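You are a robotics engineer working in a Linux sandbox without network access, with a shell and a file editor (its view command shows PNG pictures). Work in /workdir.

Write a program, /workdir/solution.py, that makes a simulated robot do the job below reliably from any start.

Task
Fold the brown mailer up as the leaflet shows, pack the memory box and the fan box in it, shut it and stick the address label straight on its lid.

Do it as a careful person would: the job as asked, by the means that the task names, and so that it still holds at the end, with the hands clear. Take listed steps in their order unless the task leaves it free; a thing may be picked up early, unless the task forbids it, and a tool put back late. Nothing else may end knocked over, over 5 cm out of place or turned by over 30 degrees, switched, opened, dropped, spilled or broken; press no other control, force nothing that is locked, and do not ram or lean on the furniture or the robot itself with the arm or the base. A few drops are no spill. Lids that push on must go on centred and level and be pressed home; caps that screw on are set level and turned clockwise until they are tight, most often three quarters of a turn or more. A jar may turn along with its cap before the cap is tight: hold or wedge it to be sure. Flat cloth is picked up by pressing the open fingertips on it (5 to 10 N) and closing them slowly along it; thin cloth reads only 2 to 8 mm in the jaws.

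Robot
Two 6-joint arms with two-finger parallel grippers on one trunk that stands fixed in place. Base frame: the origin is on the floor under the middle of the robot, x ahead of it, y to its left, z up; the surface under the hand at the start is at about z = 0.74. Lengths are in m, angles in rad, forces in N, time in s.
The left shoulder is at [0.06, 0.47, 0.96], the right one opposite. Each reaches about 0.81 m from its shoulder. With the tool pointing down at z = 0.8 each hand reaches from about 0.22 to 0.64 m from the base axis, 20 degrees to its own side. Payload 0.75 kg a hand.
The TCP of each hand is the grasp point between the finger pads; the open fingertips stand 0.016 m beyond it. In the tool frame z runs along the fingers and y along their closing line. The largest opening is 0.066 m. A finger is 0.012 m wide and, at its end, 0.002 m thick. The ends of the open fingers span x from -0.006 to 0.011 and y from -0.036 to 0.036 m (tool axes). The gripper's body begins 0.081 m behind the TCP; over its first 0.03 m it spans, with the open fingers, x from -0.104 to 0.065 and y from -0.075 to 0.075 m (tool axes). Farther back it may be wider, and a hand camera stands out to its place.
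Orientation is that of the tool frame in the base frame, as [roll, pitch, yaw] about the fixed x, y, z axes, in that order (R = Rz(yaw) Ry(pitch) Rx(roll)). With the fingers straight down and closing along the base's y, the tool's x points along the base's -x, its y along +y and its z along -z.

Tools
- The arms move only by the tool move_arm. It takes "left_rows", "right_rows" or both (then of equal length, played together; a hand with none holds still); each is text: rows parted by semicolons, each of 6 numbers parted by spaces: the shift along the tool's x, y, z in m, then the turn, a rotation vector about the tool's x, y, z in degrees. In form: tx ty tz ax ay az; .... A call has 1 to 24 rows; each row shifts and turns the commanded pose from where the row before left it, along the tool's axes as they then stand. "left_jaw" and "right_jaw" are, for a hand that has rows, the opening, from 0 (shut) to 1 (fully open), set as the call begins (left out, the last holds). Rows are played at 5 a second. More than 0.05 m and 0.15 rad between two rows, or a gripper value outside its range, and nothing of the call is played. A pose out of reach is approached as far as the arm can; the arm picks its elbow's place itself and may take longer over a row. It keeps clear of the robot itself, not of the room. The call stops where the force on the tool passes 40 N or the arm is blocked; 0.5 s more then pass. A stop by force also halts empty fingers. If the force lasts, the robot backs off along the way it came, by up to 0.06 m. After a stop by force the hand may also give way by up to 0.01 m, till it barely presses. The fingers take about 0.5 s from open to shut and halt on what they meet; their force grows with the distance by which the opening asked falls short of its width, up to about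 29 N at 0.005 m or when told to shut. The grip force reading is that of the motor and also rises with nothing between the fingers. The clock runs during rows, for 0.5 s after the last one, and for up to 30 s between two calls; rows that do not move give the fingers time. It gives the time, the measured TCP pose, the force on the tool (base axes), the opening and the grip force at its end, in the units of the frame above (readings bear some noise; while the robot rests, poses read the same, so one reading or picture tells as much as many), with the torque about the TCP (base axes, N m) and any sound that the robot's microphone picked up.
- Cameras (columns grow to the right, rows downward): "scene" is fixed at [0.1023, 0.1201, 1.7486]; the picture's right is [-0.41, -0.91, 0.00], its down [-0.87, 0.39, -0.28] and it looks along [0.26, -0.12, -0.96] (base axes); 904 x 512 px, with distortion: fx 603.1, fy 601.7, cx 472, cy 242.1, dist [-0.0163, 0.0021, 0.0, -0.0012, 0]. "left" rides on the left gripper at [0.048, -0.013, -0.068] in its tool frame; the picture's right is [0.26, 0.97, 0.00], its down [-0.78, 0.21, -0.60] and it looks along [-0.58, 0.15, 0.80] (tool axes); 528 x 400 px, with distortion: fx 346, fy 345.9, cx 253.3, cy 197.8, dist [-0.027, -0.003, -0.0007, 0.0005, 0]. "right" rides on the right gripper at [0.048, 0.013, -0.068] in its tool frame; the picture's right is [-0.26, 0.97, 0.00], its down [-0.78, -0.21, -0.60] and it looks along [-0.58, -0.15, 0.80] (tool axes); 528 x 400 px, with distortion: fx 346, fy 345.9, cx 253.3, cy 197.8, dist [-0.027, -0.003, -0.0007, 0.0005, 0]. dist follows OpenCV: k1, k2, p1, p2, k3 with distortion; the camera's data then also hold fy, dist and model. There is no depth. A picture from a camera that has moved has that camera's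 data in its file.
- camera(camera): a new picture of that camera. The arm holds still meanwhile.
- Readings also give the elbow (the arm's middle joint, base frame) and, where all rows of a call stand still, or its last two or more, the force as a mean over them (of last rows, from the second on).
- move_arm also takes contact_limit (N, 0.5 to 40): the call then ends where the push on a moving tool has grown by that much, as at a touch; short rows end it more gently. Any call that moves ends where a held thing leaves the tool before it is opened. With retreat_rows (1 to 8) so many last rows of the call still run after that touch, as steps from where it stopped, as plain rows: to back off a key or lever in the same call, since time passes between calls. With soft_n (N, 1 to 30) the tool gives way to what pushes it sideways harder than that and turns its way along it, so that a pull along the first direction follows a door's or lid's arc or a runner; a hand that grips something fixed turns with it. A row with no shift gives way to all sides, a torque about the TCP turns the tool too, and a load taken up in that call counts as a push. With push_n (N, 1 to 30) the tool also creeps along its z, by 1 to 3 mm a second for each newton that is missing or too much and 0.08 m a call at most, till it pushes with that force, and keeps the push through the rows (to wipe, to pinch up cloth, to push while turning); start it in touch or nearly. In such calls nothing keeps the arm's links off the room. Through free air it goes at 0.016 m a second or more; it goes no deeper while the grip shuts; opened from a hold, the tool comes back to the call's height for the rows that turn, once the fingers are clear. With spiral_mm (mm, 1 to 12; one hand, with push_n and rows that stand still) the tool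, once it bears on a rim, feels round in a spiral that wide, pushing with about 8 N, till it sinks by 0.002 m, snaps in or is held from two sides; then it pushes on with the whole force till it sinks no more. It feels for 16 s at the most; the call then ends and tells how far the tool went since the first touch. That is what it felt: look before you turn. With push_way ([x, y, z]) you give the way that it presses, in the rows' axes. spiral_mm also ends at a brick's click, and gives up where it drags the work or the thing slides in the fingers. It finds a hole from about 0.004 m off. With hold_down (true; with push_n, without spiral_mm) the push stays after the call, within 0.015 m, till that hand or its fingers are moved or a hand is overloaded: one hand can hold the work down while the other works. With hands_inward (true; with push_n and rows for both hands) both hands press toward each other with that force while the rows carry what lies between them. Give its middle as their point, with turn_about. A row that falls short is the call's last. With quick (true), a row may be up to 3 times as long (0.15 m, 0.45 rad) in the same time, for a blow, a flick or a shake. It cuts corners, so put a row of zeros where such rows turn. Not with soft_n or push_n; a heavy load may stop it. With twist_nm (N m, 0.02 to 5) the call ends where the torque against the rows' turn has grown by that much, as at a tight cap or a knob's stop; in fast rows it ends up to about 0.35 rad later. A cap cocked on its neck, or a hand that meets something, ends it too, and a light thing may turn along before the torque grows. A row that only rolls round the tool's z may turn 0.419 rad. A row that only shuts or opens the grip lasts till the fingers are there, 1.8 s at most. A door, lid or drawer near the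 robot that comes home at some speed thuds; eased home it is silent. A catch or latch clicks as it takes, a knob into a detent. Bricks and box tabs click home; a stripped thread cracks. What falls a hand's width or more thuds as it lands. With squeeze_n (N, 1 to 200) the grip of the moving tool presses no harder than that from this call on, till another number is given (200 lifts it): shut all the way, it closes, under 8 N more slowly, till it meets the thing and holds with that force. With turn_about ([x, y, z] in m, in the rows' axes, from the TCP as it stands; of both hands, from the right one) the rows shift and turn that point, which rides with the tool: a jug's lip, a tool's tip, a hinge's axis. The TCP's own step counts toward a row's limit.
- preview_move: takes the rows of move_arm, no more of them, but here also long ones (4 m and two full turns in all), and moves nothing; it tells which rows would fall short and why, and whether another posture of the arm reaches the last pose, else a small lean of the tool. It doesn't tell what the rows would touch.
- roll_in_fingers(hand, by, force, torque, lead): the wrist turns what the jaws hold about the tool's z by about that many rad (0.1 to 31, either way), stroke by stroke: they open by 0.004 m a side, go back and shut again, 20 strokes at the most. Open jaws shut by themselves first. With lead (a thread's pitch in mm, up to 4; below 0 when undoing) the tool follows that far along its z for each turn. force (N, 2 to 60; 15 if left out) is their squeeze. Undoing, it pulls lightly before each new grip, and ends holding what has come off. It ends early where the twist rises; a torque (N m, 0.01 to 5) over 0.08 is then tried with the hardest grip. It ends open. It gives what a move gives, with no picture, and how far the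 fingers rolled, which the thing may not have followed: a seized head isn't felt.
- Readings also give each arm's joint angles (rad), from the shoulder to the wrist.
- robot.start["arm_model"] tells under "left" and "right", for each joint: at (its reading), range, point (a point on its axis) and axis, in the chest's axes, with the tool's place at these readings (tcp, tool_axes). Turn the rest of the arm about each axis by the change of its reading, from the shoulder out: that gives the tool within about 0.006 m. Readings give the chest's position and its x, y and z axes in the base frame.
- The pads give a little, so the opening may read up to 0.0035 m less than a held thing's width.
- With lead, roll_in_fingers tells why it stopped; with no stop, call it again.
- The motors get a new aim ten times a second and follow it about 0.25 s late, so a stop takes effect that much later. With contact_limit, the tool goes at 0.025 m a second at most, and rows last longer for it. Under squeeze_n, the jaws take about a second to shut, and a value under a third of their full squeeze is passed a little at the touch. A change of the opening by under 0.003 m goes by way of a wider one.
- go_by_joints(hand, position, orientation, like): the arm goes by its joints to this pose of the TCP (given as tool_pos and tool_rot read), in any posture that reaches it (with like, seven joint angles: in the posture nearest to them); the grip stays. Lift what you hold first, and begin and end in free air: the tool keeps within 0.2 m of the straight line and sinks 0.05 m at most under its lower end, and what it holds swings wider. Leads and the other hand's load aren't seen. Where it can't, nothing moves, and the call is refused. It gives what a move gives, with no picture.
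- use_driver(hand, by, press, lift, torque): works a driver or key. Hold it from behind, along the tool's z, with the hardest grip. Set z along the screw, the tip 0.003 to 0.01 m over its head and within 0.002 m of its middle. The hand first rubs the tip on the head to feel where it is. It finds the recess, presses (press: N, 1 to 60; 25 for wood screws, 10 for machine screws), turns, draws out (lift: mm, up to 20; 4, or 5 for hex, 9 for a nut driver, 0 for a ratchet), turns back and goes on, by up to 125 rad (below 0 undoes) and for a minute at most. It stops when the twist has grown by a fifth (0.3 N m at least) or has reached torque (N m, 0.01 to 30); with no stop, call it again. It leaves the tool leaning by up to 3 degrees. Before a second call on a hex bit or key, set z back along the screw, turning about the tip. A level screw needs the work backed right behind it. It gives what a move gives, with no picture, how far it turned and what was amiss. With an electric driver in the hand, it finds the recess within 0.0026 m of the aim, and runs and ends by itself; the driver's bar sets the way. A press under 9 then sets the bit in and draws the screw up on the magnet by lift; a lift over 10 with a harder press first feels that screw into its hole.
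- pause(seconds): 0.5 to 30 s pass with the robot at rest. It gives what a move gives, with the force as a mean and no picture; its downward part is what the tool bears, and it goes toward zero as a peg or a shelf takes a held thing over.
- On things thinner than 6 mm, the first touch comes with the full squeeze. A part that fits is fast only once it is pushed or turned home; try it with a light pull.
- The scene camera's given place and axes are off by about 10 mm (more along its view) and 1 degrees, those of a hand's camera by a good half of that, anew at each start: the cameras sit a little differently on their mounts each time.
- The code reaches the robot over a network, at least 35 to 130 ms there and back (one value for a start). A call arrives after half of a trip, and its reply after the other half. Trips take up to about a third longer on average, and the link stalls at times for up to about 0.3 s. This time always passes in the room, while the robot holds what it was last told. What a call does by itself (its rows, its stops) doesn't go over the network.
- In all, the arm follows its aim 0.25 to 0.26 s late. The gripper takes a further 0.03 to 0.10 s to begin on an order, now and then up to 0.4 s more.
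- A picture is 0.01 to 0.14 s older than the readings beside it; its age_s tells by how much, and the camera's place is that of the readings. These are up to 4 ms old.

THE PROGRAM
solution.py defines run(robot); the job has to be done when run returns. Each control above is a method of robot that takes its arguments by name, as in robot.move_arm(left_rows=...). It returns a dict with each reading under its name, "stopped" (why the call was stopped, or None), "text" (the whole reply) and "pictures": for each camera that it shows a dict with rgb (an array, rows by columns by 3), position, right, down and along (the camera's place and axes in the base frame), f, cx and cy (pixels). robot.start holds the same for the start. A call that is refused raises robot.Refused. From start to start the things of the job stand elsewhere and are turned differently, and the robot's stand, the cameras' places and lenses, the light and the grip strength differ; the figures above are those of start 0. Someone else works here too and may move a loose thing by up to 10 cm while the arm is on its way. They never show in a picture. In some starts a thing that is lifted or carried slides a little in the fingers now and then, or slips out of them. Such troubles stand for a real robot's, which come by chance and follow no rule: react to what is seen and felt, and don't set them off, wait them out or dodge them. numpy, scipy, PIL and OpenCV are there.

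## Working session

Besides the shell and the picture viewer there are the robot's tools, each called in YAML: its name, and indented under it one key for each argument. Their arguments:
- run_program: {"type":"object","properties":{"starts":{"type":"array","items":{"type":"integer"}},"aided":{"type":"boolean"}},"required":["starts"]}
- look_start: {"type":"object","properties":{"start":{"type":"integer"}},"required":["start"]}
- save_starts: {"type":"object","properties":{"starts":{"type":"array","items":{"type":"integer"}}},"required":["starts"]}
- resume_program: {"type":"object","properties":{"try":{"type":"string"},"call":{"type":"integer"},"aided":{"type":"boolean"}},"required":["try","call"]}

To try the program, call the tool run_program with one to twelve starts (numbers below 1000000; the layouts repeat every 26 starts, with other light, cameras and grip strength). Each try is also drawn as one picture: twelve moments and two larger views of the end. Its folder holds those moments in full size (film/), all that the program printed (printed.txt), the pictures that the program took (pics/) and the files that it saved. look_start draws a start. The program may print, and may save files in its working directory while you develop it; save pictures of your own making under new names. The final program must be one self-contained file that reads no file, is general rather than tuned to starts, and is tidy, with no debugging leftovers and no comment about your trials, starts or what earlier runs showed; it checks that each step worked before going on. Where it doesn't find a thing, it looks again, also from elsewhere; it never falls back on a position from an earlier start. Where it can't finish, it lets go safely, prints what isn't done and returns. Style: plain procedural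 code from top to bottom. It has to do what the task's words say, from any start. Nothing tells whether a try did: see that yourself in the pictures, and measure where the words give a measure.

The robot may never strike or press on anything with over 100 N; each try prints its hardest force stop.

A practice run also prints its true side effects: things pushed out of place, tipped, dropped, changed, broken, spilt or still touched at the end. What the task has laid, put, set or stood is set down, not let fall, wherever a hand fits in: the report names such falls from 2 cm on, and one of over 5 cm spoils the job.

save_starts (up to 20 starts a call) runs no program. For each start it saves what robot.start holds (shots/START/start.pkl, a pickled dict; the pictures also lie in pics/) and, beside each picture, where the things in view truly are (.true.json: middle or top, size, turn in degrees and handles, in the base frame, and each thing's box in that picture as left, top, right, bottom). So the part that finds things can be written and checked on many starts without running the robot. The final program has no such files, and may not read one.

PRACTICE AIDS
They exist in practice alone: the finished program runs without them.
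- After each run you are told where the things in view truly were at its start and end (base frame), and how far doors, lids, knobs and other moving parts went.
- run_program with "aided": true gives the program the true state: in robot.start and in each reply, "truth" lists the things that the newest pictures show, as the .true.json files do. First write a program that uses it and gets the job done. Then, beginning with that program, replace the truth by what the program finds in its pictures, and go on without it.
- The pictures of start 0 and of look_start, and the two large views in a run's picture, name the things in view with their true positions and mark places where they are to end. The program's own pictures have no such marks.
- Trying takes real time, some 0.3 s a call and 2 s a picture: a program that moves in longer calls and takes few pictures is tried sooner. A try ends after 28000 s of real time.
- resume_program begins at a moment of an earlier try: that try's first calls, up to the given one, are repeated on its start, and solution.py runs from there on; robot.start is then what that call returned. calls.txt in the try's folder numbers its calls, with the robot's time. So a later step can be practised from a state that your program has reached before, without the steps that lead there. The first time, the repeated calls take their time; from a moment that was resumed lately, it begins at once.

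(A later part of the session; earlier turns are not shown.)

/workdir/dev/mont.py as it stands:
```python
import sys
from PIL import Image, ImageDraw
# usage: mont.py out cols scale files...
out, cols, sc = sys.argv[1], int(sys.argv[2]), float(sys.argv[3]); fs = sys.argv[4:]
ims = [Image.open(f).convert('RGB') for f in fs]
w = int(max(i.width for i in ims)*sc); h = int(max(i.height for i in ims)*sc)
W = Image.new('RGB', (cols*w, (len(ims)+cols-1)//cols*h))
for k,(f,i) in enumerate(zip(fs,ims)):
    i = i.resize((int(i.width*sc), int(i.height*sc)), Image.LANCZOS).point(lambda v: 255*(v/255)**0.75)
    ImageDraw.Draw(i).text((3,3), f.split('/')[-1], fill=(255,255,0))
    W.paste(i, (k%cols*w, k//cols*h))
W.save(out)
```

run_program:
  starts: [304,305,306,307,308,309,310,311,312,313]

```text
start 304: the program ran to its end; ended at 1643 s after 866 calls; force stops 0; side effects: none; picture: runs/099_start304/film.png
truly, at the start (base frame, m): brown mailer middle [0.399, 0.343, 0.741], turned -84.0 degrees; memory box middle [0.37, 0.027, 0.748], turned -4.0 degrees; brown mailer inside top [0.403, 0.343, 0.743], turned -84.0 degrees; fan box middle [0.372, -0.126, 0.751], turned 169.0 degrees; address label middle [0.315, -0.264, 0.815], turned -89.0 degrees; brown mailer back wall middle [0.49, 0.352, 0.741], turned to -0.0 degrees (shut 90.0, open 0.0); brown mailer right outer wall middle [0.412, 0.216, 0.741], turned to -0.0 degrees (shut 90.0, open 0.0); brown mailer right back ear middle [0.5, 0.237, 0.741], turned to 0.0 degrees (shut 90.0, open 0.0); brown mailer front wall middle [0.31, 0.334, 0.741], turned to 0.0 degrees (shut 90.0, open 0.0); brown mailer right wall top middle [0.416, 0.179, 0.741], turned to 0.0 degrees (shut 90.0,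 open 0.0); brown mailer right front ear middle [0.322, 0.219, 0.741], turned to -0.0 degrees (shut 90.0, open 0.0); brown mailer lid middle [0.578, 0.361, 0.741], turned to -0.0 degrees (shut 90.0, open 0.0); brown mailer left back ear middle [0.476, 0.466, 0.741], turned to 0.0 degrees (shut 90.0, open 0.0); brown mailer left outer wall middle [0.387, 0.47, 0.741], turned to -0.0 degrees (shut 90.0, open 0.0); brown mailer right lid wing middle [0.589, 0.254, 0.741], turned to 0.0 degrees (shut 90.0, open 0.0); brown mailer right inner wall middle [0.42, 0.142, 0.741], turned to 0.0 degrees (shut 90.0, open 0.0)
truly, at the end (base frame, m): address label middle [0.398, 0.137, 0.81], turned -73.0 degrees; label feeder middle [0.342, -0.263, 0.777], turned -89.0 degrees; brown mailer left wall top middle [0.368, 0.244, 0.809], turned to 92.9 degrees (shut 90.0, open 0.0); brown mailer left outer wall middle [0.367, 0.247, 0.776], turned to 89.6 degrees (shut 90.0, open 0.0); brown mailer left inner wall middle [0.369, 0.24, 0.776], turned to 86.5 degrees (shut 90.0, open 0.0); brown mailer left front ear middle [0.335, 0.233, 0.776], turned to 89.5 degrees (shut 90.0, open 0.0); mailer leaflet middle [0.566, -0.133, 0.873], turned -91.0 degrees; brown mailer lid middle [0.395, 0.158, 0.807], turned to 91.3 degrees (shut 90.0, open 0.0); brown mailer back wall middle [0.448, 0.175, 0.776], turned to 91.1 degrees (shut 90.0, open 0.0); brown mailer tuck flap middle [0.344, 0.141, 0.774], turned to 88.3 degrees (shut 90.0, open 0.0); brown mailer front wall middle [0.339, 0.14, 0.775], turned to 85.6 degrees (shut 90.0, open 0.0)
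truly, parts that move: brown mailer back wall turns from 90 (shut) to 0 (open) degrees: -0 at the start, -0.1 to 150.4 on the way, 91.1 at the end; brown mailer right outer wall turns from 90 (shut) to 0 (open) degrees: -0 at the start, -3.2 to 90.4 on the way, 89.6 at the end; brown mailer right back ear turns from 90 (shut) to 0 (open) degrees: 0 at the start, -37.1 to 144.1 on the way, 89.5 at the end; brown mailer front wall turns from 90 (shut) to 0 (open) degrees: 0 at the start, 0 to 146.5 on the way, 85.6 at the end; brown mailer right wall top turns from 90 (shut) to 0 (open) degrees: 0 at the start, -0.4 to 96.1 on the way, 94.7 at the end; brown mailer right front ear turns from 90 (shut) to 0 (open) degrees: -0 at the start, -23.1 to 150.9 on the way, 89.5 at the end; brown mailer lid turns from 90 (shut) to 0 (open) degrees: -0 at the start, -19.4 to 91.4 on the way, 91.3 at the end; brown mailer left back ear turns from 90 (shut) to 0 (open) degrees: 0 at the start, -37.1 to 144.1 on the way, 89.5 at the end
Trying again: the label is not seen

start 305: the program ran to its end; ended at 1545 s after 799 calls; force stops 1, the hardest at 40 N; side effects: none; picture: runs/099_start305/film.png
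truly, at the start (base frame, m): brown mailer middle [0.434, 0.33, 0.741], turned -93.0 degrees; memory box middle [0.386, 0.031, 0.748], turned 16.0 degrees; brown mailer inside top [0.438, 0.33, 0.743], turned -93.0 degrees; fan box middle [0.453, -0.097, 0.751], turned 169.0 degrees; address label middle [0.394, -0.217, 0.815], turned -85.0 degrees; label feeder middle [0.42, -0.215, 0.777], turned -85.0 degrees; brown mailer left outer wall middle [0.44, 0.457, 0.741], turned to -0.0 degrees (shut 90.0, open 0.0); brown mailer back wall middle [0.525, 0.326, 0.741], turned to -0.0 degrees (shut 90.0, open 0.0); brown mailer front wall middle [0.344, 0.334, 0.741], turned to 0.0 degrees (shut 90.0, open 0.0); brown mailer left back ear middle [0.529, 0.441, 0.741], turned to 0.0 degrees (shut 90.0, open 0.0); brown mailer left front ear middle [0.35, 0.449, 0.741], turned to -0.0 degrees (shut 90.0, open 0.0); brown mailer left wall top middle [0.442, 0.494, 0.741], turned to 0.0 degrees (shut 90.0, open 0.0); brown mailer right inner wall middle [0.425, 0.128, 0.741], turned to 0.0 degrees (shut 90.0, open 0.0); mailer leaflet middle [0.636, -0.063, 0.873], turned -89.0 degrees; brown mailer left inner wall middle [0.443, 0.531, 0.741], turned to 0.0 degrees (shut 90.0, open 0.0); brown mailer right outer wall middle [0.428, 0.202, 0.741], turned to -0.0 degrees (shut 90.0, open 0.0)
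truly, at the end (base frame, m): brown mailer middle [0.386, 0.174, 0.741], turned -71.0 degrees; address label middle [0.39, 0.154, 0.809], turned -70.0 degrees; label feeder middle [0.421, -0.215, 0.777], turned -86.0 degrees; brown mailer left wall top middle [0.357, 0.26, 0.809], turned to 92.1 degrees (shut 90.0, open 0.0); brown mailer left outer wall middle [0.356, 0.263, 0.776], turned to 89.6 degrees (shut 90.0, open 0.0); brown mailer left back ear middle [0.388, 0.27, 0.775], turned to 89.5 degrees (shut 90.0, open 0.0); brown mailer left inner wall middle [0.358, 0.256, 0.776], turned to 87.3 degrees (shut 90.0, open 0.0); brown mailer left lid wing middle [0.365, 0.252, 0.782], turned to 94.2 degrees (shut 90.0, open 0.0); brown mailer left front ear middle [0.325, 0.249, 0.776], turned to 89.5 degrees (shut 90.0, open 0.0); brown mailer lid middle [0.39, 0.175, 0.807], turned to 94.1 degrees (shut 90.0, open 0.0); brown mailer back wall middle [0.441, 0.193, 0.776], turned to 88.3 degrees (shut 90.0, open 0.0); brown mailer tuck flap middle [0.337, 0.157, 0.774], turned to 85.1 degrees (shut 90.0, open 0.0); brown mailer front wall middle [0.33, 0.155, 0.775], turned to 85.2 degrees (shut 90.0, open 0.0)
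truly, parts that move: brown mailer left outer wall turns from 90 (shut) to 0 (open) degrees: -0 at the start, -0.1 to 90.4 on the way, 89.6 at the end; brown mailer back wall turns from 90 (shut) to 0 (open) degrees: -0 at the start, -0.1 to 148 on the way, 88.3 at the end; brown mailer front wall turns from 90 (shut) to 0 (open) degrees: 0 at the start, 0 to 146.4 on the way, 85.2 at the end; brown mailer left back ear turns from 90 (shut) to 0 (open) degrees: 0 at the start, -27.8 to 144.1 on the way, 89.5 at the end; brown mailer left front ear turns from 90 (shut) to 0 (open) degrees: -0 at the start, -22.8 to 138 on the way, 89.5 at the end; brown mailer left wall top turns from 90 (shut) to 0 (open) degrees: 0 at the start, -1 to 96.3 on the way, 92.1 at the end; brown mailer right inner wall turns from 90 (shut) to 0 (open) degrees: 0 at the start, 0 to 111.1 on the way, 84.7 at the end; brown mailer left inner wall turns from 90 (shut) to 0 (open) degrees: 0 at the start, 0 to 112 on the way, 87.3 at the end

start 306: the program ran to its end; ended at 1599 s after 819 calls; force stops 0; side effects: none; picture: runs/099_start306/film.png
truly, at the start (base frame, m): brown mailer middle [0.356, 0.236, 0.741], turned -77.0 degrees; memory box middle [0.28, -0.25, 0.748], turned -92.0 degrees; brown mailer inside top [0.36, 0.237, 0.743], turned -77.0 degrees; fan box middle [0.374, -0.142, 0.751], turned 2.0 degrees; address label middle [0.374, -0.315, 0.815], turned -100.0 degrees; brown mailer right front ear middle [0.296, 0.104, 0.741], turned to -0.0 degrees (shut 90.0, open 0.0); brown mailer right outer wall middle [0.386, 0.112, 0.741], turned to -0.0 degrees (shut 90.0, open 0.0); brown mailer right wall top middle [0.394, 0.076, 0.741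], turned to 0.0 degrees (shut 90.0, open 0.0); brown mailer right inner wall middle [0.403, 0.04, 0.741], turned to 0.0 degrees (shut 90.0, open 0.0); brown mailer front wall middle [0.269, 0.215, 0.741], turned to 0.0 degrees (shut 90.0, open 0.0); brown mailer right back ear middle [0.47, 0.144, 0.741], turned to 0.0 degrees (shut 90.0, open 0.0); label feeder middle [0.399, -0.32, 0.777], turned -100.0 degrees; brown mailer back wall middle [0.445, 0.257, 0.741], turned to -0.0 degrees (shut 90.0, open 0.0); mailer leaflet middle [0.594, -0.195, 0.873], turned -89.0 degrees; brown mailer right lid wing middle [0.556, 0.173, 0.741], turned to 0.0 degrees (shut 90.0, open 0.0); brown mailer left front ear middle [0.243, 0.328, 0.741], turned to -0.0 degrees (shut 90.0, open 0.0)
truly, at the end (base frame, m): address label middle [0.383, 0.145, 0.809], turned -74.0 degrees; label feeder middle [0.399, -0.32, 0.777], turned -100.0 degrees; brown mailer left wall top middle [0.358, 0.254, 0.809], turned to 92.2 degrees (shut 90.0, open 0.0); brown mailer left outer wall middle [0.357, 0.257, 0.776], turned to 89.6 degrees (shut 90.0, open 0.0); brown mailer left back ear middle [0.389, 0.262, 0.775], turned to 89.5 degrees (shut 90.0, open 0.0); brown mailer left inner wall middle [0.359, 0.25, 0.776], turned to 87.2 degrees (shut 90.0, open 0.0); brown mailer left front ear middle [0.325, 0.246, 0.776], turned to 89.5 degrees (shut 90.0, open 0.0); mailer leaflet middle [0.594, -0.195, 0.873], turned -89.0 degrees; brown mailer lid middle [0.384, 0.167, 0.807], turned to 94.1 degrees (shut 90.0, open 0.0); brown mailer back wall middle [0.436, 0.18, 0.776], turned to 88.3 degrees (shut 90.0, open 0.0); brown mailer tuck flap middle [0.329, 0.154, 0.774], turned to 85.2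 degrees (shut 90.0, open 0.0); brown mailer front wall middle [0.322, 0.152, 0.775], turned to 85.0 degrees (shut 90.0, open 0.0)
truly, parts that move: brown mailer right front ear turns from 90 (shut) to 0 (open) degrees: -0 at the start, -20 to 151.2 on the way, 89.5 at the end; brown mailer right outer wall turns from 90 (shut) to 0 (open) degrees: -0 at the start, -0.8 to 90.4 on the way, 89.6 at the end; brown mailer right wall top turns from 90 (shut) to 0 (open) degrees: 0 at the start, -0.5 to 96.1 on the way, 94.5 at the end; brown mailer right inner wall turns from 90 (shut) to 0 (open) degrees: 0 at the start, 0 to 111.7 on the way, 84.9 at the end; brown mailer front wall turns from 90 (shut) to 0 (open) degrees: 0 at the start, 0 to 145.3 on the way, 85 at the end; brown mailer right back ear turns from 90 (shut) to 0 (open) degrees: 0 at the start, -26.7 to 141.3 on the way, 89.5 at the end; brown mailer back wall turns from 90 (shut) to 0 (open) degrees: -0 at the start, -0.1 to 147.4 on the way, 88.3 at the end; brown mailer right lid wing turns from 90 (shut) to 0 (open) degrees: 0 at the start, 0 to 162.6 on the way, 93.6 at the end

start 307: the program ran to its end; ended at 1691 s after 890 calls; force stops 1, the hardest at 40 N; side effects: none; picture: runs/099_start307/film.png
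truly, at the start (base frame, m): brown mailer middle [0.353, 0.404, 0.741], turned -97.0 degrees; memory box middle [0.347, 0.097, 0.748], turned -171.0 degrees; brown mailer inside top [0.357, 0.404, 0.743], turned -97.0 degrees; fan box middle [0.327, -0.018, 0.751], turned -156.0 degrees; address label middle [0.342, -0.154, 0.815], turned -78.0 degrees; label feeder middle [0.367, -0.149, 0.777], turned -78.0 degrees; brown mailer left front ear middle [0.28, 0.53, 0.741], turned to -0.0 degrees (shut 90.0, open 0.0); brown mailer left outer wall middle [0.37, 0.531, 0.741], turned to -0.0 degrees (shut 90.0, open 0.0); brown mailer front wall middle [0.264, 0.416, 0.741], turned to 0.0 degrees (shut 90.0, open 0.0); brown mailer left wall top middle [0.374, 0.568, 0.741], turned to 0.0 degrees (shut 90.0, open 0.0); brown mailer right inner wall middle [0.327, 0.204, 0.741], turned to 0.0 degrees (shut 90.0, open 0.0); brown mailer left back ear middle [0.456, 0.507, 0.741], turned to 0.0 degrees (shut 90.0, open 0.0); brown mailer left inner wall middle [0.379, 0.604, 0.741], turned to 0.0 degrees (shut 90.0, open 0.0); brown mailer back wall middle [0.443, 0.392, 0.741], turned to -0.0 degrees (shut 90.0, open 0.0); brown mailer right wall top middle [0.332, 0.241, 0.741], turned to 0.0 degrees (shut 90.0, open 0.0); brown mailer right front ear middle [0.25, 0.301, 0.741], turned to -0.0 degrees (shut 90.0, open 0.0)
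truly, at the end (base frame, m): address label middle [0.383, 0.149, 0.809], turned -70.0 degrees; label feeder middle [0.367, -0.149, 0.777], turned -78.0 degrees; brown mailer left wall top middle [0.347, 0.254, 0.809], turned to 91.3 degrees (shut 90.0, open 0.0); brown mailer left outer wall middle [0.346, 0.257, 0.776], turned to 89.6 degrees (shut 90.0, open 0.0); brown mailer left lid wing middle [0.352, 0.246, 0.782], turned to 91.0 degrees (shut 90.0, open 0.0); brown mailer left inner wall middle [0.349, 0.25, 0.776], turned to 88.1 degrees (shut 90.0, open 0.0); brown mailer left front ear middle [0.316, 0.242, 0.776], turned to 89.5 degrees (shut 90.0, open 0.0); brown mailer lid middle [0.379, 0.169, 0.807], turned to 91.3 degrees (shut 90.0, open 0.0); brown mailer back wall middle [0.431, 0.188, 0.776], turned to 91.1 degrees (shut 90.0, open 0.0); brown mailer tuck flap middle [0.328, 0.151, 0.774], turned to 88.2 degrees (shut 90.0, open 0.0); brown mailer front wall middle [0.323, 0.149, 0.775], turned to 85.3 degrees (shut 90.0, open 0.0)
truly, parts that move: brown mailer left front ear turns from 90 (shut) to 0 (open) degrees: -0 at the start, -20.3 to 137.9 on the way, 89.5 at the end; brown mailer left outer wall turns from 90 (shut) to 0 (open) degrees: -0 at the start, -1 to 90.4 on the way, 89.6 at the end; brown mailer front wall turns from 90 (shut) to 0 (open) degrees: 0 at the start, 0 to 145.5 on the way, 85.3 at the end; brown mailer left wall top turns from 90 (shut) to 0 (open) degrees: 0 at the start, -0.7 to 95 on the way, 91.3 at the end; brown mailer right inner wall turns from 90 (shut) to 0 (open) degrees: 0 at the start, 0 to 110.4 on the way, 85.3 at the end; brown mailer left back ear turns from 90 (shut) to 0 (open) degrees: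 0 at the start, -33.7 to 144.3 on the way, 89.5 at the end; brown mailer left inner wall turns from 90 (shut) to 0 (open) degrees: 0 at the start, 0 to 110.5 on the way, 88.1 at the end; brown mailer back wall turns from 90 (shut) to 0 (open) degrees: -0 at the start, -0.1 to 149.5 on the way, 91.1 at the end
Trying again: the fan box is not where it was
Trying again: stopped in row 9 (left hand): the force on the tool passed its limit at 40 N (the readings are from after the stop); the commanded pose is now the measured one

start 308: the program ran to its end; ended at 1689 s after 842 calls; force stops 0; side effects: none; picture: runs/099_start308/film.png
truly, at the start (base frame, m): brown mailer middle [0.404, 0.285, 0.741], turned -58.0 degrees; memory box middle [0.356, -0.013, 0.748], turned -111.0 degrees; brown mailer inside top [0.408, 0.287, 0.743], turned -58.0 degrees; fan box middle [0.316, -0.151, 0.751], turned -1.0 degrees; address label middle [0.386, -0.273, 0.815], turned -93.0 degrees; brown mailer front wall middle [0.328, 0.238, 0.741], turned to 0.0 degrees (shut 90.0, open 0.0); brown mailer right front ear middle [0.389, 0.14, 0.741], turned to -0.0 degrees (shut 90.0, open 0.0); brown mailer right outer wall middle [0.472, 0.177, 0.741], turned to -0.0 degrees (shut 90.0, open 0.0); brown mailer left front ear middle [0.268, 0.336, 0.741], turned to -0.0 degrees (shut 90.0, open 0.0); brown mailer right wall top middle [0.491, 0.145, 0.741], turned to 0.0 degrees (shut 90.0, open 0.0); brown mailer back wall middle [0.481, 0.333, 0.741], turned to -0.0 degrees (shut 90.0, open 0.0); brown mailer left outer wall middle [0.337, 0.393, 0.741], turned to -0.0 degrees (shut 90.0, open 0.0); brown mailer right inner wall middle [0.511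, 0.114, 0.741], turned to 0.0 degrees (shut 90.0, open 0.0); brown mailer right back ear middle [0.541, 0.234, 0.741], turned to 0.0 degrees (shut 90.0, open 0.0); label feeder middle [0.412, -0.274, 0.777], turned -93.0 degrees; brown mailer left wall top middle [0.317, 0.425, 0.741], turned to 0.0 degrees (shut 90.0, open 0.0)
truly, at the end (base frame, m): address label middle [0.391, 0.136, 0.809], turned -72.0 degrees; label feeder middle [0.412, -0.274, 0.777], turned -93.0 degrees; brown mailer left wall top middle [0.359, 0.244, 0.809], turned to 92.6 degrees (shut 90.0, open 0.0); brown mailer left outer wall middle [0.358, 0.247, 0.776], turned to 89.6 degrees (shut 90.0, open 0.0); brown mailer left inner wall middle [0.36, 0.24, 0.776], turned to 86.8 degrees (shut 90.0, open 0.0); brown mailer left lid wing middle [0.365, 0.235, 0.782], turned to 95.4 degrees (shut 90.0, open 0.0); brown mailer left front ear middle [0.327, 0.233, 0.776], turned to 89.5 degrees (shut 90.0, open 0.0); brown mailer lid middle [0.388, 0.159, 0.807], turned to 92.2 degrees (shut 90.0, open 0.0); mailer leaflet middle [0.628, -0.145, 0.873], turned -95.0 degrees; brown mailer back wall middle [0.441, 0.176, 0.776], turned to 90.2 degrees (shut 90.0, open 0.0); brown mailer tuck flap middle [0.336, 0.142, 0.774], turned to 87.3 degrees (shut 90.0, open 0.0); brown mailer front wall middle [0.331, 0.14, 0.775], turned to 85.2 degrees (shut 90.0, open 0.0)
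truly, parts that move: brown mailer front wall turns from 90 (shut) to 0 (open) degrees: 0 at the start, 0 to 147.3 on the way, 85.2 at the end; brown mailer right front ear turns from 90 (shut) to 0 (open) degrees: -0 at the start, -25.3 to 152.8 on the way, 89.5 at the end; brown mailer right outer wall turns from 90 (shut) to 0 (open) degrees: -0 at the start, -0.8 to 90.4 on the way, 89.6 at the end; brown mailer left front ear turns from 90 (shut) to 0 (open) degrees: -0 at the start, -25.3 to 139.8 on the way, 89.5 at the end; brown mailer right wall top turns from 90 (shut) to 0 (open) degrees: 0 at the start, -0.5 to 97.8 on the way, 94.5 at the end; brown mailer back wall turns from 90 (shut) to 0 (open) degrees: -0 at the start, -0.1 to 152 on the way, 90.2 at the end; brown mailer left outer wall turns from 90 (shut) to 0 (open) degrees: -0 at the start, -1 to 90.4 on the way, 89.6 at the end; brown mailer right inner wall turns from 90 (shut) to 0 (open) degrees: 0 at the start, 0 to 110.3 on the way, 84.8 at the end
Trying again: the fan box slipped in the fingers

start 309: the program ran to its end; ended at 1564 s after 808 calls; force stops 0; side effects: none; picture: runs/099_start309/film.png
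truly, at the start (base frame, m): brown mailer middle [0.391, 0.336, 0.741], turned -102.0 degrees; memory box middle [0.496, -0.046, 0.748], turned -89.0 degrees; brown mailer inside top [0.394, 0.335, 0.743], turned -102.0 degrees; fan box middle [0.394, -0.017, 0.751], turned 61.0 degrees; address label middle [0.44, -0.218, 0.815], turned -100.0 degrees; brown mailer right outer wall middle [0.365, 0.211, 0.741], turned to -0.0 degrees (shut 90.0, open 0.0); brown mailer back wall middle [0.479, 0.318, 0.741], turned to -0.0 degrees (shut 90.0, open 0.0); brown mailer front wall middle [0.302, 0.354, 0.741], turned to 0.0 degrees (shut 90.0, open 0.0); brown mailer right back ear middle [0.455, 0.205, 0.741], turned to 0.0 degrees (shut 90.0, open 0.0); brown mailer right front ear middle [0.28, 0.241, 0.741], turned to -0.0 degrees (shut 90.0, open 0.0); brown mailer right wall top middle [0.357, 0.174, 0.741], turned to 0.0 degrees (shut 90.0, open 0.0); brown mailer right inner wall middle [0.35, 0.138, 0.741], turned to 0.0 degrees (shut 90.0, open 0.0); brown mailer left outer wall middle [0.416, 0.461, 0.741], turned to -0.0 degrees (shut 90.0, open 0.0); brown mailer left back ear middle [0.501, 0.431, 0.741], turned to 0.0 degrees (shut 90.0, open 0.0); brown mailer lid middle [0.566, 0.3, 0.741], turned to -0.0 degrees (shut 90.0, open 0.0); brown mailer left front ear middle [0.326, 0.466, 0.741], turned to -0.0 degrees (shut 90.0, open 0.0)
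truly, at the end (base frame, m): address label middle [0.395, 0.139, 0.809], turned -74.0 degrees; label feeder middle [0.465, -0.222, 0.777], turned -100.0 degrees; brown mailer left wall top middle [0.357, 0.246, 0.809], turned to 91.7 degrees (shut 90.0, open 0.0); brown mailer left outer wall middle [0.356, 0.249, 0.776], turned to 89.6 degrees (shut 90.0, open 0.0); brown mailer left inner wall middle [0.358, 0.242, 0.776], turned to 87.7 degrees (shut 90.0, open 0.0); brown mailer left lid wing middle [0.361, 0.237, 0.782], turned to 94.6 degrees (shut 90.0, open 0.0); brown mailer left front ear middle [0.324, 0.236, 0.776], turned to 89.5 degrees (shut 90.0, open 0.0); brown mailer lid middle [0.382, 0.16, 0.807], turned to 91.3 degrees (shut 90.0, open 0.0); brown mailer back wall middle [0.436, 0.175, 0.776], turned to 91.1 degrees (shut 90.0, open 0.0); brown mailer tuck flap middle [0.33, 0.144, 0.774], turned to 88.2 degrees (shut 90.0, open 0.0); brown mailer front wall middle [0.325, 0.143, 0.775], turned to 85.2 degrees (shut 90.0, open 0.0)
truly, parts that move: brown mailer right outer wall turns from 90 (shut) to 0 (open) degrees: -0 at the start, -3.5 to 90.4 on the way, 89.6 at the end; brown mailer back wall turns from 90 (shut) to 0 (open) degrees: -0 at the start, -0.1 to 149.9 on the way, 91.1 at the end; brown mailer front wall turns from 90 (shut) to 0 (open) degrees: 0 at the start, 0 to 145.4 on the way, 85.2 at the end; brown mailer right back ear turns from 90 (shut) to 0 (open) degrees: 0 at the start, -28.1 to 143.1 on the way, 89.5 at the end; brown mailer right front ear turns from 90 (shut) to 0 (open) degrees: -0 at the start, -20 to 148.1 on the way, 89.5 at the end; brown mailer right wall top turns from 90 (shut) to 0 (open) degrees: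 0 at the start, -0.5 to 98.6 on the way, 94.2 at the end; brown mailer right inner wall turns from 90 (shut) to 0 (open) degrees: 0 at the start, 0 to 109.2 on the way, 85.2 at the end; brown mailer left outer wall turns from 90 (shut) to 0 (open) degrees: -0 at the start, -0.5 to 90.4 on the way, 89.6 at the end

start 310: the program ran to its end; ended at 1663 s after 841 calls; force stops 0; side effects: none; picture: runs/099_start310/film.png
truly, at the start (base frame, m): brown mailer middle [0.417, 0.27, 0.741], turned -67.0 degrees; memory box middle [0.383, -0.01, 0.748], turned 140.0 degrees; brown mailer inside top [0.42, 0.271, 0.743], turned -67.0 degrees; fan box middle [0.524, -0.045, 0.751], turned 158.0 degrees; address label middle [0.417, -0.179, 0.815], turned -87.0 degrees; label feeder middle [0.443, -0.178, 0.777], turned -87.0 degrees; brown mailer right front ear middle [0.381, 0.129, 0.741], turned to -0.0 degrees (shut 90.0, open 0.0); brown mailer front wall middle [0.334, 0.234, 0.741], turned to 0.0 degrees (shut 90.0, open 0.0); brown mailer right inner wall middle [0.497, 0.085, 0.741], turned to 0.0 degrees (shut 90.0, open 0.0); brown mailer right wall top middle [0.482, 0.119, 0.741], turned to 0.0 degrees (shut 90.0, open 0.0); brown mailer right outer wall middle [0.467, 0.153, 0.741], turned to -0.0 degrees (shut 90.0, open 0.0); brown mailer left front ear middle [0.289, 0.34, 0.741], turned to -0.0 degrees (shut 90.0, open 0.0); brown mailer back wall middle [0.5, 0.306, 0.741], turned to -0.0 degrees (shut 90.0, open 0.0); brown mailer left outer wall middle [0.366, 0.387, 0.741], turned to -0.0 degrees (shut 90.0, open 0.0); brown mailer right back ear middle [0.544, 0.2, 0.741], turned to 0.0 degrees (shut 90.0, open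 0.0); mailer leaflet middle [0.689, -0.035, 0.873], turned -90.0 degrees
truly, at the end (base frame, m): brown mailer middle [0.375, 0.164, 0.741], turned -75.0 degrees; address label middle [0.378, 0.142, 0.809], turned -74.0 degrees; label feeder middle [0.443, -0.178, 0.777], turned -87.0 degrees; brown mailer left wall top middle [0.351, 0.251, 0.809], turned to 91.8 degrees (shut 90.0, open 0.0); brown mailer left outer wall middle [0.35, 0.254, 0.776], turned to 89.6 degrees (shut 90.0, open 0.0); brown mailer left inner wall middle [0.352, 0.247, 0.776], turned to 87.6 degrees (shut 90.0, open 0.0); brown mailer left lid wing middle [0.355, 0.241, 0.782], turned to 94.7 degrees (shut 90.0, open 0.0); brown mailer left front ear middle [0.318, 0.241, 0.776], turned to 89.5 degrees (shut 90.0, open 0.0); brown mailer lid middle [0.375, 0.164, 0.807], turned to 91.3 degrees (shut 90.0, open 0.0); brown mailer back wall middle [0.428, 0.178, 0.776], turned to 91.1 degrees (shut 90.0, open 0.0); brown mailer tuck flap middle [0.323, 0.149, 0.774], turned to 88.2 degrees (shut 90.0, open 0.0); brown mailer front wall middle [0.317, 0.148, 0.775], turned to 85.2 degrees (shut 90.0, open 0.0)
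truly, parts that move: brown mailer right front ear turns from 90 (shut) to 0 (open) degrees: -0 at the start, -20.1 to 147.7 on the way, 89.5 at the end; brown mailer front wall turns from 90 (shut) to 0 (open) degrees: 0 at the start, 0 to 145.4 on the way, 85.2 at the end; brown mailer right inner wall turns from 90 (shut) to 0 (open) degrees: 0 at the start, 0 to 110.8 on the way, 85.1 at the end; brown mailer right wall top turns from 90 (shut) to 0 (open) degrees: 0 at the start, -0.5 to 97.1 on the way, 94.3 at the end; brown mailer right outer wall turns from 90 (shut) to 0 (open) degrees: -0 at the start, -1.4 to 90.4 on the way, 89.6 at the end; brown mailer left front ear turns from 90 (shut) to 0 (open) degrees: -0 at the start, -20.1 to 139.6 on the way, 89.5 at the end; brown mailer back wall turns from 90 (shut) to 0 (open) degrees: -0 at the start, -0.1 to 151.4 on the way, 91.1 at the end; brown mailer left outer wall turns from 90 (shut) to 0 (open) degrees: -0 at the start, -0.4 to 90.4 on the way, 89.6 at the end
Trying again: the memory box is not where it was
Trying again: the right hand finds no free way

start 311: the program ran to its end; ended at 1651 s after 845 calls; force stops 1, the hardest at 40 N; side effects: none; picture: runs/099_start311/film.png
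truly, at the start (base frame, m): brown mailer middle [0.404, 0.244, 0.741], turned -95.0 degrees; memory box middle [0.479, -0.156, 0.748], turned 93.0 degrees; brown mailer inside top [0.408, 0.244, 0.743], turned -95.0 degrees; fan box middle [0.366, -0.147, 0.751], turned 158.0 degrees; address label middle [0.394, -0.305, 0.815], turned -93.0 degrees; label feeder middle [0.42, -0.306, 0.777], turned -93.0 degrees; brown mailer front wall middle [0.314, 0.251, 0.741], turned to 0.0 degrees (shut 90.0, open 0.0); brown mailer right outer wall middle [0.393, 0.117, 0.741], turned to -0.0 degrees (shut 90.0, open 0.0); brown mailer right front ear middle [0.306, 0.137, 0.741], turned to -0.0 degrees (shut 90.0, open 0.0); brown mailer right wall top middle [0.39, 0.08, 0.741], turned to 0.0 degrees (shut 90.0, open 0.0); brown mailer back wall middle [0.494, 0.236, 0.741], turned to -0.0 degrees (shut 90.0, open 0.0); brown mailer right back ear middle [0.483, 0.122, 0.741], turned to 0.0 degrees (shut 90.0, open 0.0); brown mailer right inner wall middle [0.387, 0.043, 0.741], turned to 0.0 degrees (shut 90.0, open 0.0); brown mailer left front ear middle [0.325, 0.366, 0.741], turned to -0.0 degrees (shut 90.0, open 0.0); brown mailer left outer wall middle [0.415, 0.371, 0.741], turned to -0.0 degrees (shut 90.0, open 0.0); mailer leaflet middle [0.666, -0.174, 0.873], turned -86.0 degrees
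truly, at the end (base frame, m): brown mailer middle [0.387, 0.16, 0.741], turned -76.0 degrees; address label middle [0.391, 0.138, 0.809], turned -76.0 degrees; label feeder middle [0.42, -0.306, 0.777], turned -93.0 degrees; brown mailer left wall top middle [0.364, 0.247, 0.809], turned to 92.4 degrees (shut 90.0, open 0.0); brown mailer left outer wall middle [0.363, 0.251, 0.776], turned to 89.6 degrees (shut 90.0, open 0.0); brown mailer left inner wall middle [0.365, 0.244, 0.776], turned to 87.0 degrees (shut 90.0, open 0.0); brown mailer left lid wing middle [0.368, 0.238, 0.782], turned to 93.7 degrees (shut 90.0, open 0.0); brown mailer left front ear middle [0.331, 0.239, 0.776], turned to 89.5 degrees (shut 90.0, open 0.0); brown mailer lid middle [0.387, 0.16, 0.807], turned to 91.3 degrees (shut 90.0, open 0.0); brown mailer back wall middle [0.441, 0.174, 0.776], turned to 91.1 degrees (shut 90.0, open 0.0); brown mailer tuck flap middle [0.334, 0.147, 0.774], turned to 88.2 degrees (shut 90.0, open 0.0); brown mailer front wall middle [0.329, 0.145, 0.775], turned to 85.4 degrees (shut 90.0, open 0.0); mailer leaflet middle [0.666, -0.174, 0.873], turned -86.0 degrees
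truly, parts that move: brown mailer front wall turns from 90 (shut) to 0 (open) degrees: 0 at the start, 0 to 146.6 on the way, 85.4 at the end; brown mailer right outer wall turns from 90 (shut) to 0 (open) degrees: -0 at the start, -0.6 to 90.4 on the way, 89.6 at the end; brown mailer right front ear turns from 90 (shut) to 0 (open) degrees: -0 at the start, -23.4 to 149.6 on the way, 89.5 at the end; brown mailer right wall top turns from 90 (shut) to 0 (open) degrees: 0 at the start, -0.5 to 99.7 on the way, 93.8 at the end; brown mailer back wall turns from 90 (shut) to 0 (open) degrees: -0 at the start, -0.1 to 153.2 on the way, 91.1 at the end; brown mailer right back ear turns from 90 (shut) to 0 (open) degrees: 0 at the start, -35.7 to 140.5 on the way, 89.5 at the end; brown mailer right inner wall turns from 90 (shut) to 0 (open) degrees: 0 at the start, 0 to 110.4 on the way, 85.6 at the end; brown mailer left front ear turns from 90 (shut) to 0 (open) degrees: -0 at the start, -23.4 to 138.8 on the way, 89.5 at the end
Trying again: stopped in row 4 (left hand): the force on the tool passed its limit at 40 N (the readings are from after the stop); the commanded pose is now the measured one

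start 312: the program ran to its end; ended at 1742 s after 878 calls; force stops 0; side effects: none; picture: runs/099_start312/film.png
truly, at the start (base frame, m): brown mailer middle [0.372, 0.244, 0.741], turned -90.0 degrees; memory box middle [0.349, -0.075, 0.748], turned 179.0 degrees; brown mailer inside top [0.376, 0.244, 0.743], turned -90.0 degrees; fan box middle [0.486, -0.017, 0.751], turned 91.0 degrees; address label middle [0.357, -0.228, 0.815], turned -115.0 degrees; brown mailer right inner wall middle [0.373, 0.042, 0.741], turned to 0.0 degrees (shut 90.0, open 0.0); brown mailer right wall top middle [0.373, 0.079, 0.741], turned to 0.0 degrees (shut 90.0, open 0.0); label feeder middle [0.381, -0.24, 0.777], turned -115.0 degrees; brown mailer right outer wall middle [0.373, 0.116, 0.741], turned to -0.0 degrees (shut 90.0, open 0.0); brown mailer right front ear middle [0.283, 0.128, 0.741], turned to -0.0 degrees (shut 90.0, open 0.0); brown mailer right back ear middle [0.462, 0.129, 0.741], turned to 0.0 degrees (shut 90.0, open 0.0); mailer leaflet middle [0.64, -0.133, 0.873], turned -91.0 degrees; brown mailer back wall middle [0.463, 0.244, 0.741], turned to -0.0 degrees (shut 90.0, open 0.0); brown mailer front wall middle [0.282, 0.243, 0.741], turned to 0.0 degrees (shut 90.0, open 0.0); brown mailer left outer wall middle [0.372, 0.371, 0.741], turned to -0.0 degrees (shut 90.0, open 0.0); brown mailer left back ear middle [0.461, 0.359, 0.741], turned to 0.0 degrees (shut 90.0, open 0.0)
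truly, at the end (base frame, m): address label middle [0.375, 0.144, 0.81], turned -71.0 degrees; label feeder middle [0.381, -0.24, 0.777], turned -115.0 degrees; brown mailer left wall top middle [0.341, 0.25, 0.809], turned to 92.0 degrees (shut 90.0, open 0.0); brown mailer left outer wall middle [0.34, 0.253, 0.776], turned to 89.6 degrees (shut 90.0, open 0.0); brown mailer left inner wall middle [0.342, 0.246, 0.776], turned to 87.4 degrees (shut 90.0, open 0.0); brown mailer left lid wing middle [0.345, 0.241, 0.783], turned to 94.6 degrees (shut 90.0, open 0.0); brown mailer lid middle [0.371, 0.165, 0.808], turned to 90.4 degrees (shut 90.0, open 0.0); brown mailer back wall middle [0.423, 0.183, 0.776], turned to 91.1 degrees (shut 90.0, open 0.0); brown mailer tuck flap middle [0.319, 0.147, 0.776], turned to 89.0 degrees (shut 90.0, open 0.0); mailer leaflet middle [0.64, -0.133, 0.873], turned -91.0 degrees; brown mailer front wall middle [0.314, 0.145, 0.775], turned to 85.0 degrees (shut 90.0, open 0.0)
truly, parts that move: brown mailer right inner wall turns from 90 (shut) to 0 (open) degrees: 0 at the start, 0 to 109.5 on the way, 86.2 at the end; brown mailer right wall top turns from 90 (shut) to 0 (open) degrees: 0 at the start, -0.5 to 98.3 on the way, 93.1 at the end; brown mailer right outer wall turns from 90 (shut) to 0 (open) degrees: -0 at the start, -1.8 to 90.4 on the way, 89.6 at the end; brown mailer right front ear turns from 90 (shut) to 0 (open) degrees: -0 at the start, -17.9 to 153.7 on the way, 89.5 at the end; brown mailer right back ear turns from 90 (shut) to 0 (open) degrees: 0 at the start, -21.1 to 139 on the way, 89.5 at the end; brown mailer back wall turns from 90 (shut) to 0 (open) degrees: -0 at the start, -0.1 to 151.4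 on the way, 91.1 at the end; brown mailer front wall turns from 90 (shut) to 0 (open) degrees: 0 at the start, -0.4 to 144.5 on the way, 85 at the end; brown mailer left outer wall turns from 90 (shut) to 0 (open) degrees: -0 at the start, -0.4 to 90.4 on the way, 89.6 at the end

start 313: the program ran to its end; ended at 1600 s after 815 calls; force stops 0; side effects: none; picture: runs/099_start313/film.png
truly, at the start (base frame, m): brown mailer middle [0.364, 0.248, 0.741], turned -72.0 degrees; memory box middle [0.339, -0.088, 0.748], turned -10.0 degrees; brown mailer inside top [0.368, 0.249, 0.743], turned -72.0 degrees; fan box middle [0.404, -0.174, 0.751], turned 10.0 degrees; address label middle [0.389, -0.307, 0.815], turned -99.0 degrees; mailer leaflet middle [0.603, -0.157, 0.873], turned -88.0 degrees; label feeder middle [0.414, -0.311, 0.777], turned -99.0 degrees; brown mailer right inner wall middle [0.428, 0.056, 0.741], turned to 0.0 degrees (shut 90.0, open 0.0); brown mailer right front ear middle [0.316, 0.11, 0.741], turned to -0.0 degrees (shut 90.0, open 0.0); brown mailer front wall middle [0.278, 0.219, 0.741], turned to 0.0 degrees (shut 90.0, open 0.0); brown mailer right wall top middle [0.416, 0.091, 0.741], turned to 0.0 degrees (shut 90.0, open 0.0); brown mailer right outer wall middle [0.404, 0.127, 0.741], turned to -0.0 degrees (shut 90.0, open 0.0); brown mailer right back ear middle [0.485, 0.167, 0.741], turned to 0.0 degrees (shut 90.0, open 0.0); brown mailer back wall middle [0.45, 0.276, 0.741], turned to -0.0 degrees (shut 90.0, open 0.0); brown mailer left front ear middle [0.243, 0.329, 0.741], turned to -0.0 degrees (shut 90.0, open 0.0); brown mailer left outer wall middle [0.323, 0.369, 0.741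], turned to -0.0 degrees (shut 90.0, open 0.0)
truly, at the end (base frame, m): address label middle [0.39, 0.145, 0.809], turned -69.0 degrees; label feeder middle [0.414, -0.311, 0.777], turned -99.0 degrees; brown mailer left wall top middle [0.351, 0.248, 0.809], turned to 92.6 degrees (shut 90.0, open 0.0); brown mailer left outer wall middle [0.35, 0.251, 0.776], turned to 89.6 degrees (shut 90.0, open 0.0); brown mailer left inner wall middle [0.353, 0.245, 0.776], turned to 86.8 degrees (shut 90.0, open 0.0); brown mailer left front ear middle [0.319, 0.236, 0.776], turned to 89.5 degrees (shut 90.0, open 0.0); mailer leaflet middle [0.603, -0.157, 0.873], turned -88.0 degrees; brown mailer lid middle [0.383, 0.164, 0.807], turned to 91.3 degrees (shut 90.0, open 0.0); brown mailer back wall middle [0.435, 0.183, 0.776], turned to 91.1 degrees (shut 90.0, open 0.0); brown mailer tuck flap middle [0.333, 0.145, 0.774], turned to 88.2 degrees (shut 90.0, open 0.0); brown mailer front wall middle [0.328, 0.143, 0.775], turned to 85.3 degrees (shut 90.0, open 0.0)
truly, parts that move: brown mailer right inner wall turns from 90 (shut) to 0 (open) degrees: 0 at the start, 0 to 111.7 on the way, 84.7 at the end; brown mailer right front ear turns from 90 (shut) to 0 (open) degrees: -0 at the start, -19.4 to 147.9 on the way, 89.5 at the end; brown mailer front wall turns from 90 (shut) to 0 (open) degrees: 0 at the start, 0 to 145.1 on the way, 85.3 at the end; brown mailer right wall top turns from 90 (shut) to 0 (open) degrees: 0 at the start, -0.6 to 95.6 on the way, 94.7 at the end; brown mailer right outer wall turns from 90 (shut) to 0 (open) degrees: -0 at the start, -5.5 to 90.4 on the way, 89.6 at the end; brown mailer right back ear turns from 90 (shut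) to 0 (open) degrees: 0 at the start, -32.3 to 143.4 on the way, 89.5 at the end; brown mailer back wall turns from 90 (shut) to 0 (open) degrees: -0 at the start, -0.1 to 149.2 on the way, 91.1 at the end; brown mailer left front ear turns from 90 (shut) to 0 (open) degrees: -0 at the start, -19.4 to 137.4 on the way, 89.5 at the end
```

```bash
cd /workdir && python3 dev/mont.py /tmp/ends.png 4 0.8 $(for s in $(seq 304 313); do ls runs/099_start$s/pics/*_left.png | sort -t/ -k4 -n | tail -1; done); python3 dev/mont.py /tmp/a.png 5 0.6 $(for k in 15 18; do for s in $(seq 304 313); do ls runs/099_start$s/pics/*_left.png | sort -t/ -k4 -n | tail -$k | head -1; done; done); cmp solution.py final_e.py && cmp solution.py runs/099_start304/solution.py && echo same; grep -n "open(\|truth\|pickle\|imwrite\|print(" solution.py; grep -n -i "#.*\(start [0-9]\|trial\|earlier run\)" solution.py
```

```text
same
1008:        print('Trying again:', trouble)
2344:            print('Stopped: %s. Not done: %s.' % (trouble, '; '.join(text for _, text in STEPS[done:])))
```

View /tmp/ends.png

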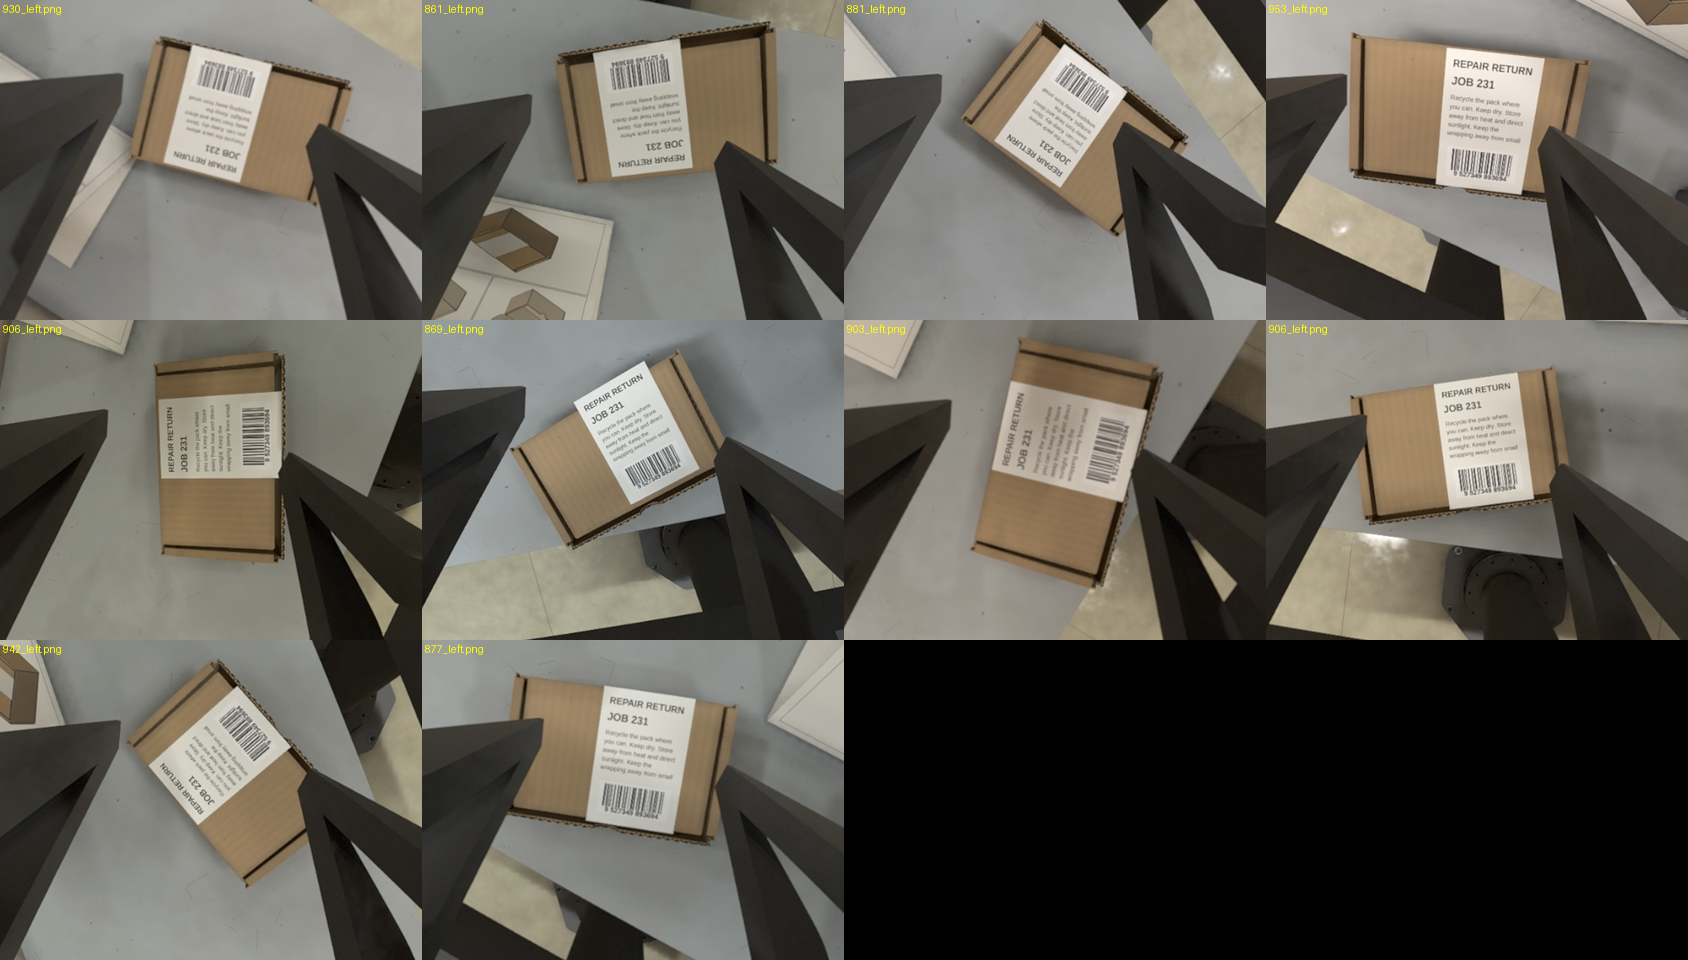

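View /tmp/a.png

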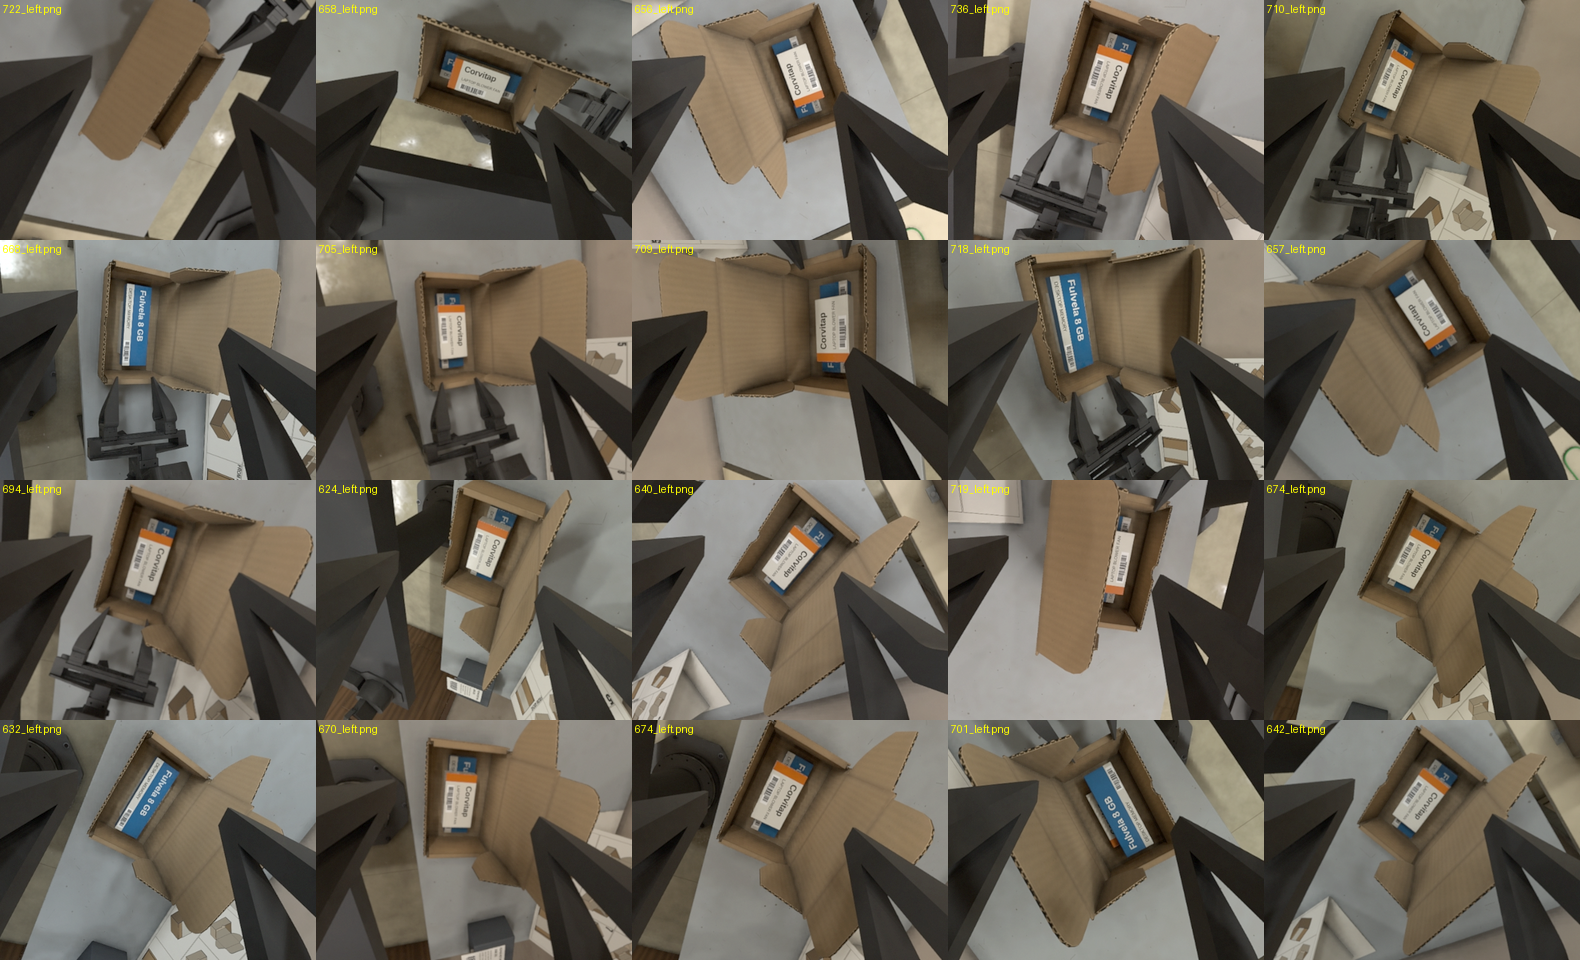

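```bash
cd /workdir && python3 dev/mont.py /tmp/a.png 5 0.6 $(ls runs/099_start309/pics/*_left.png | sort -t/ -k4 -n | tail -30 | head -15)
```

```text
(no output)
```

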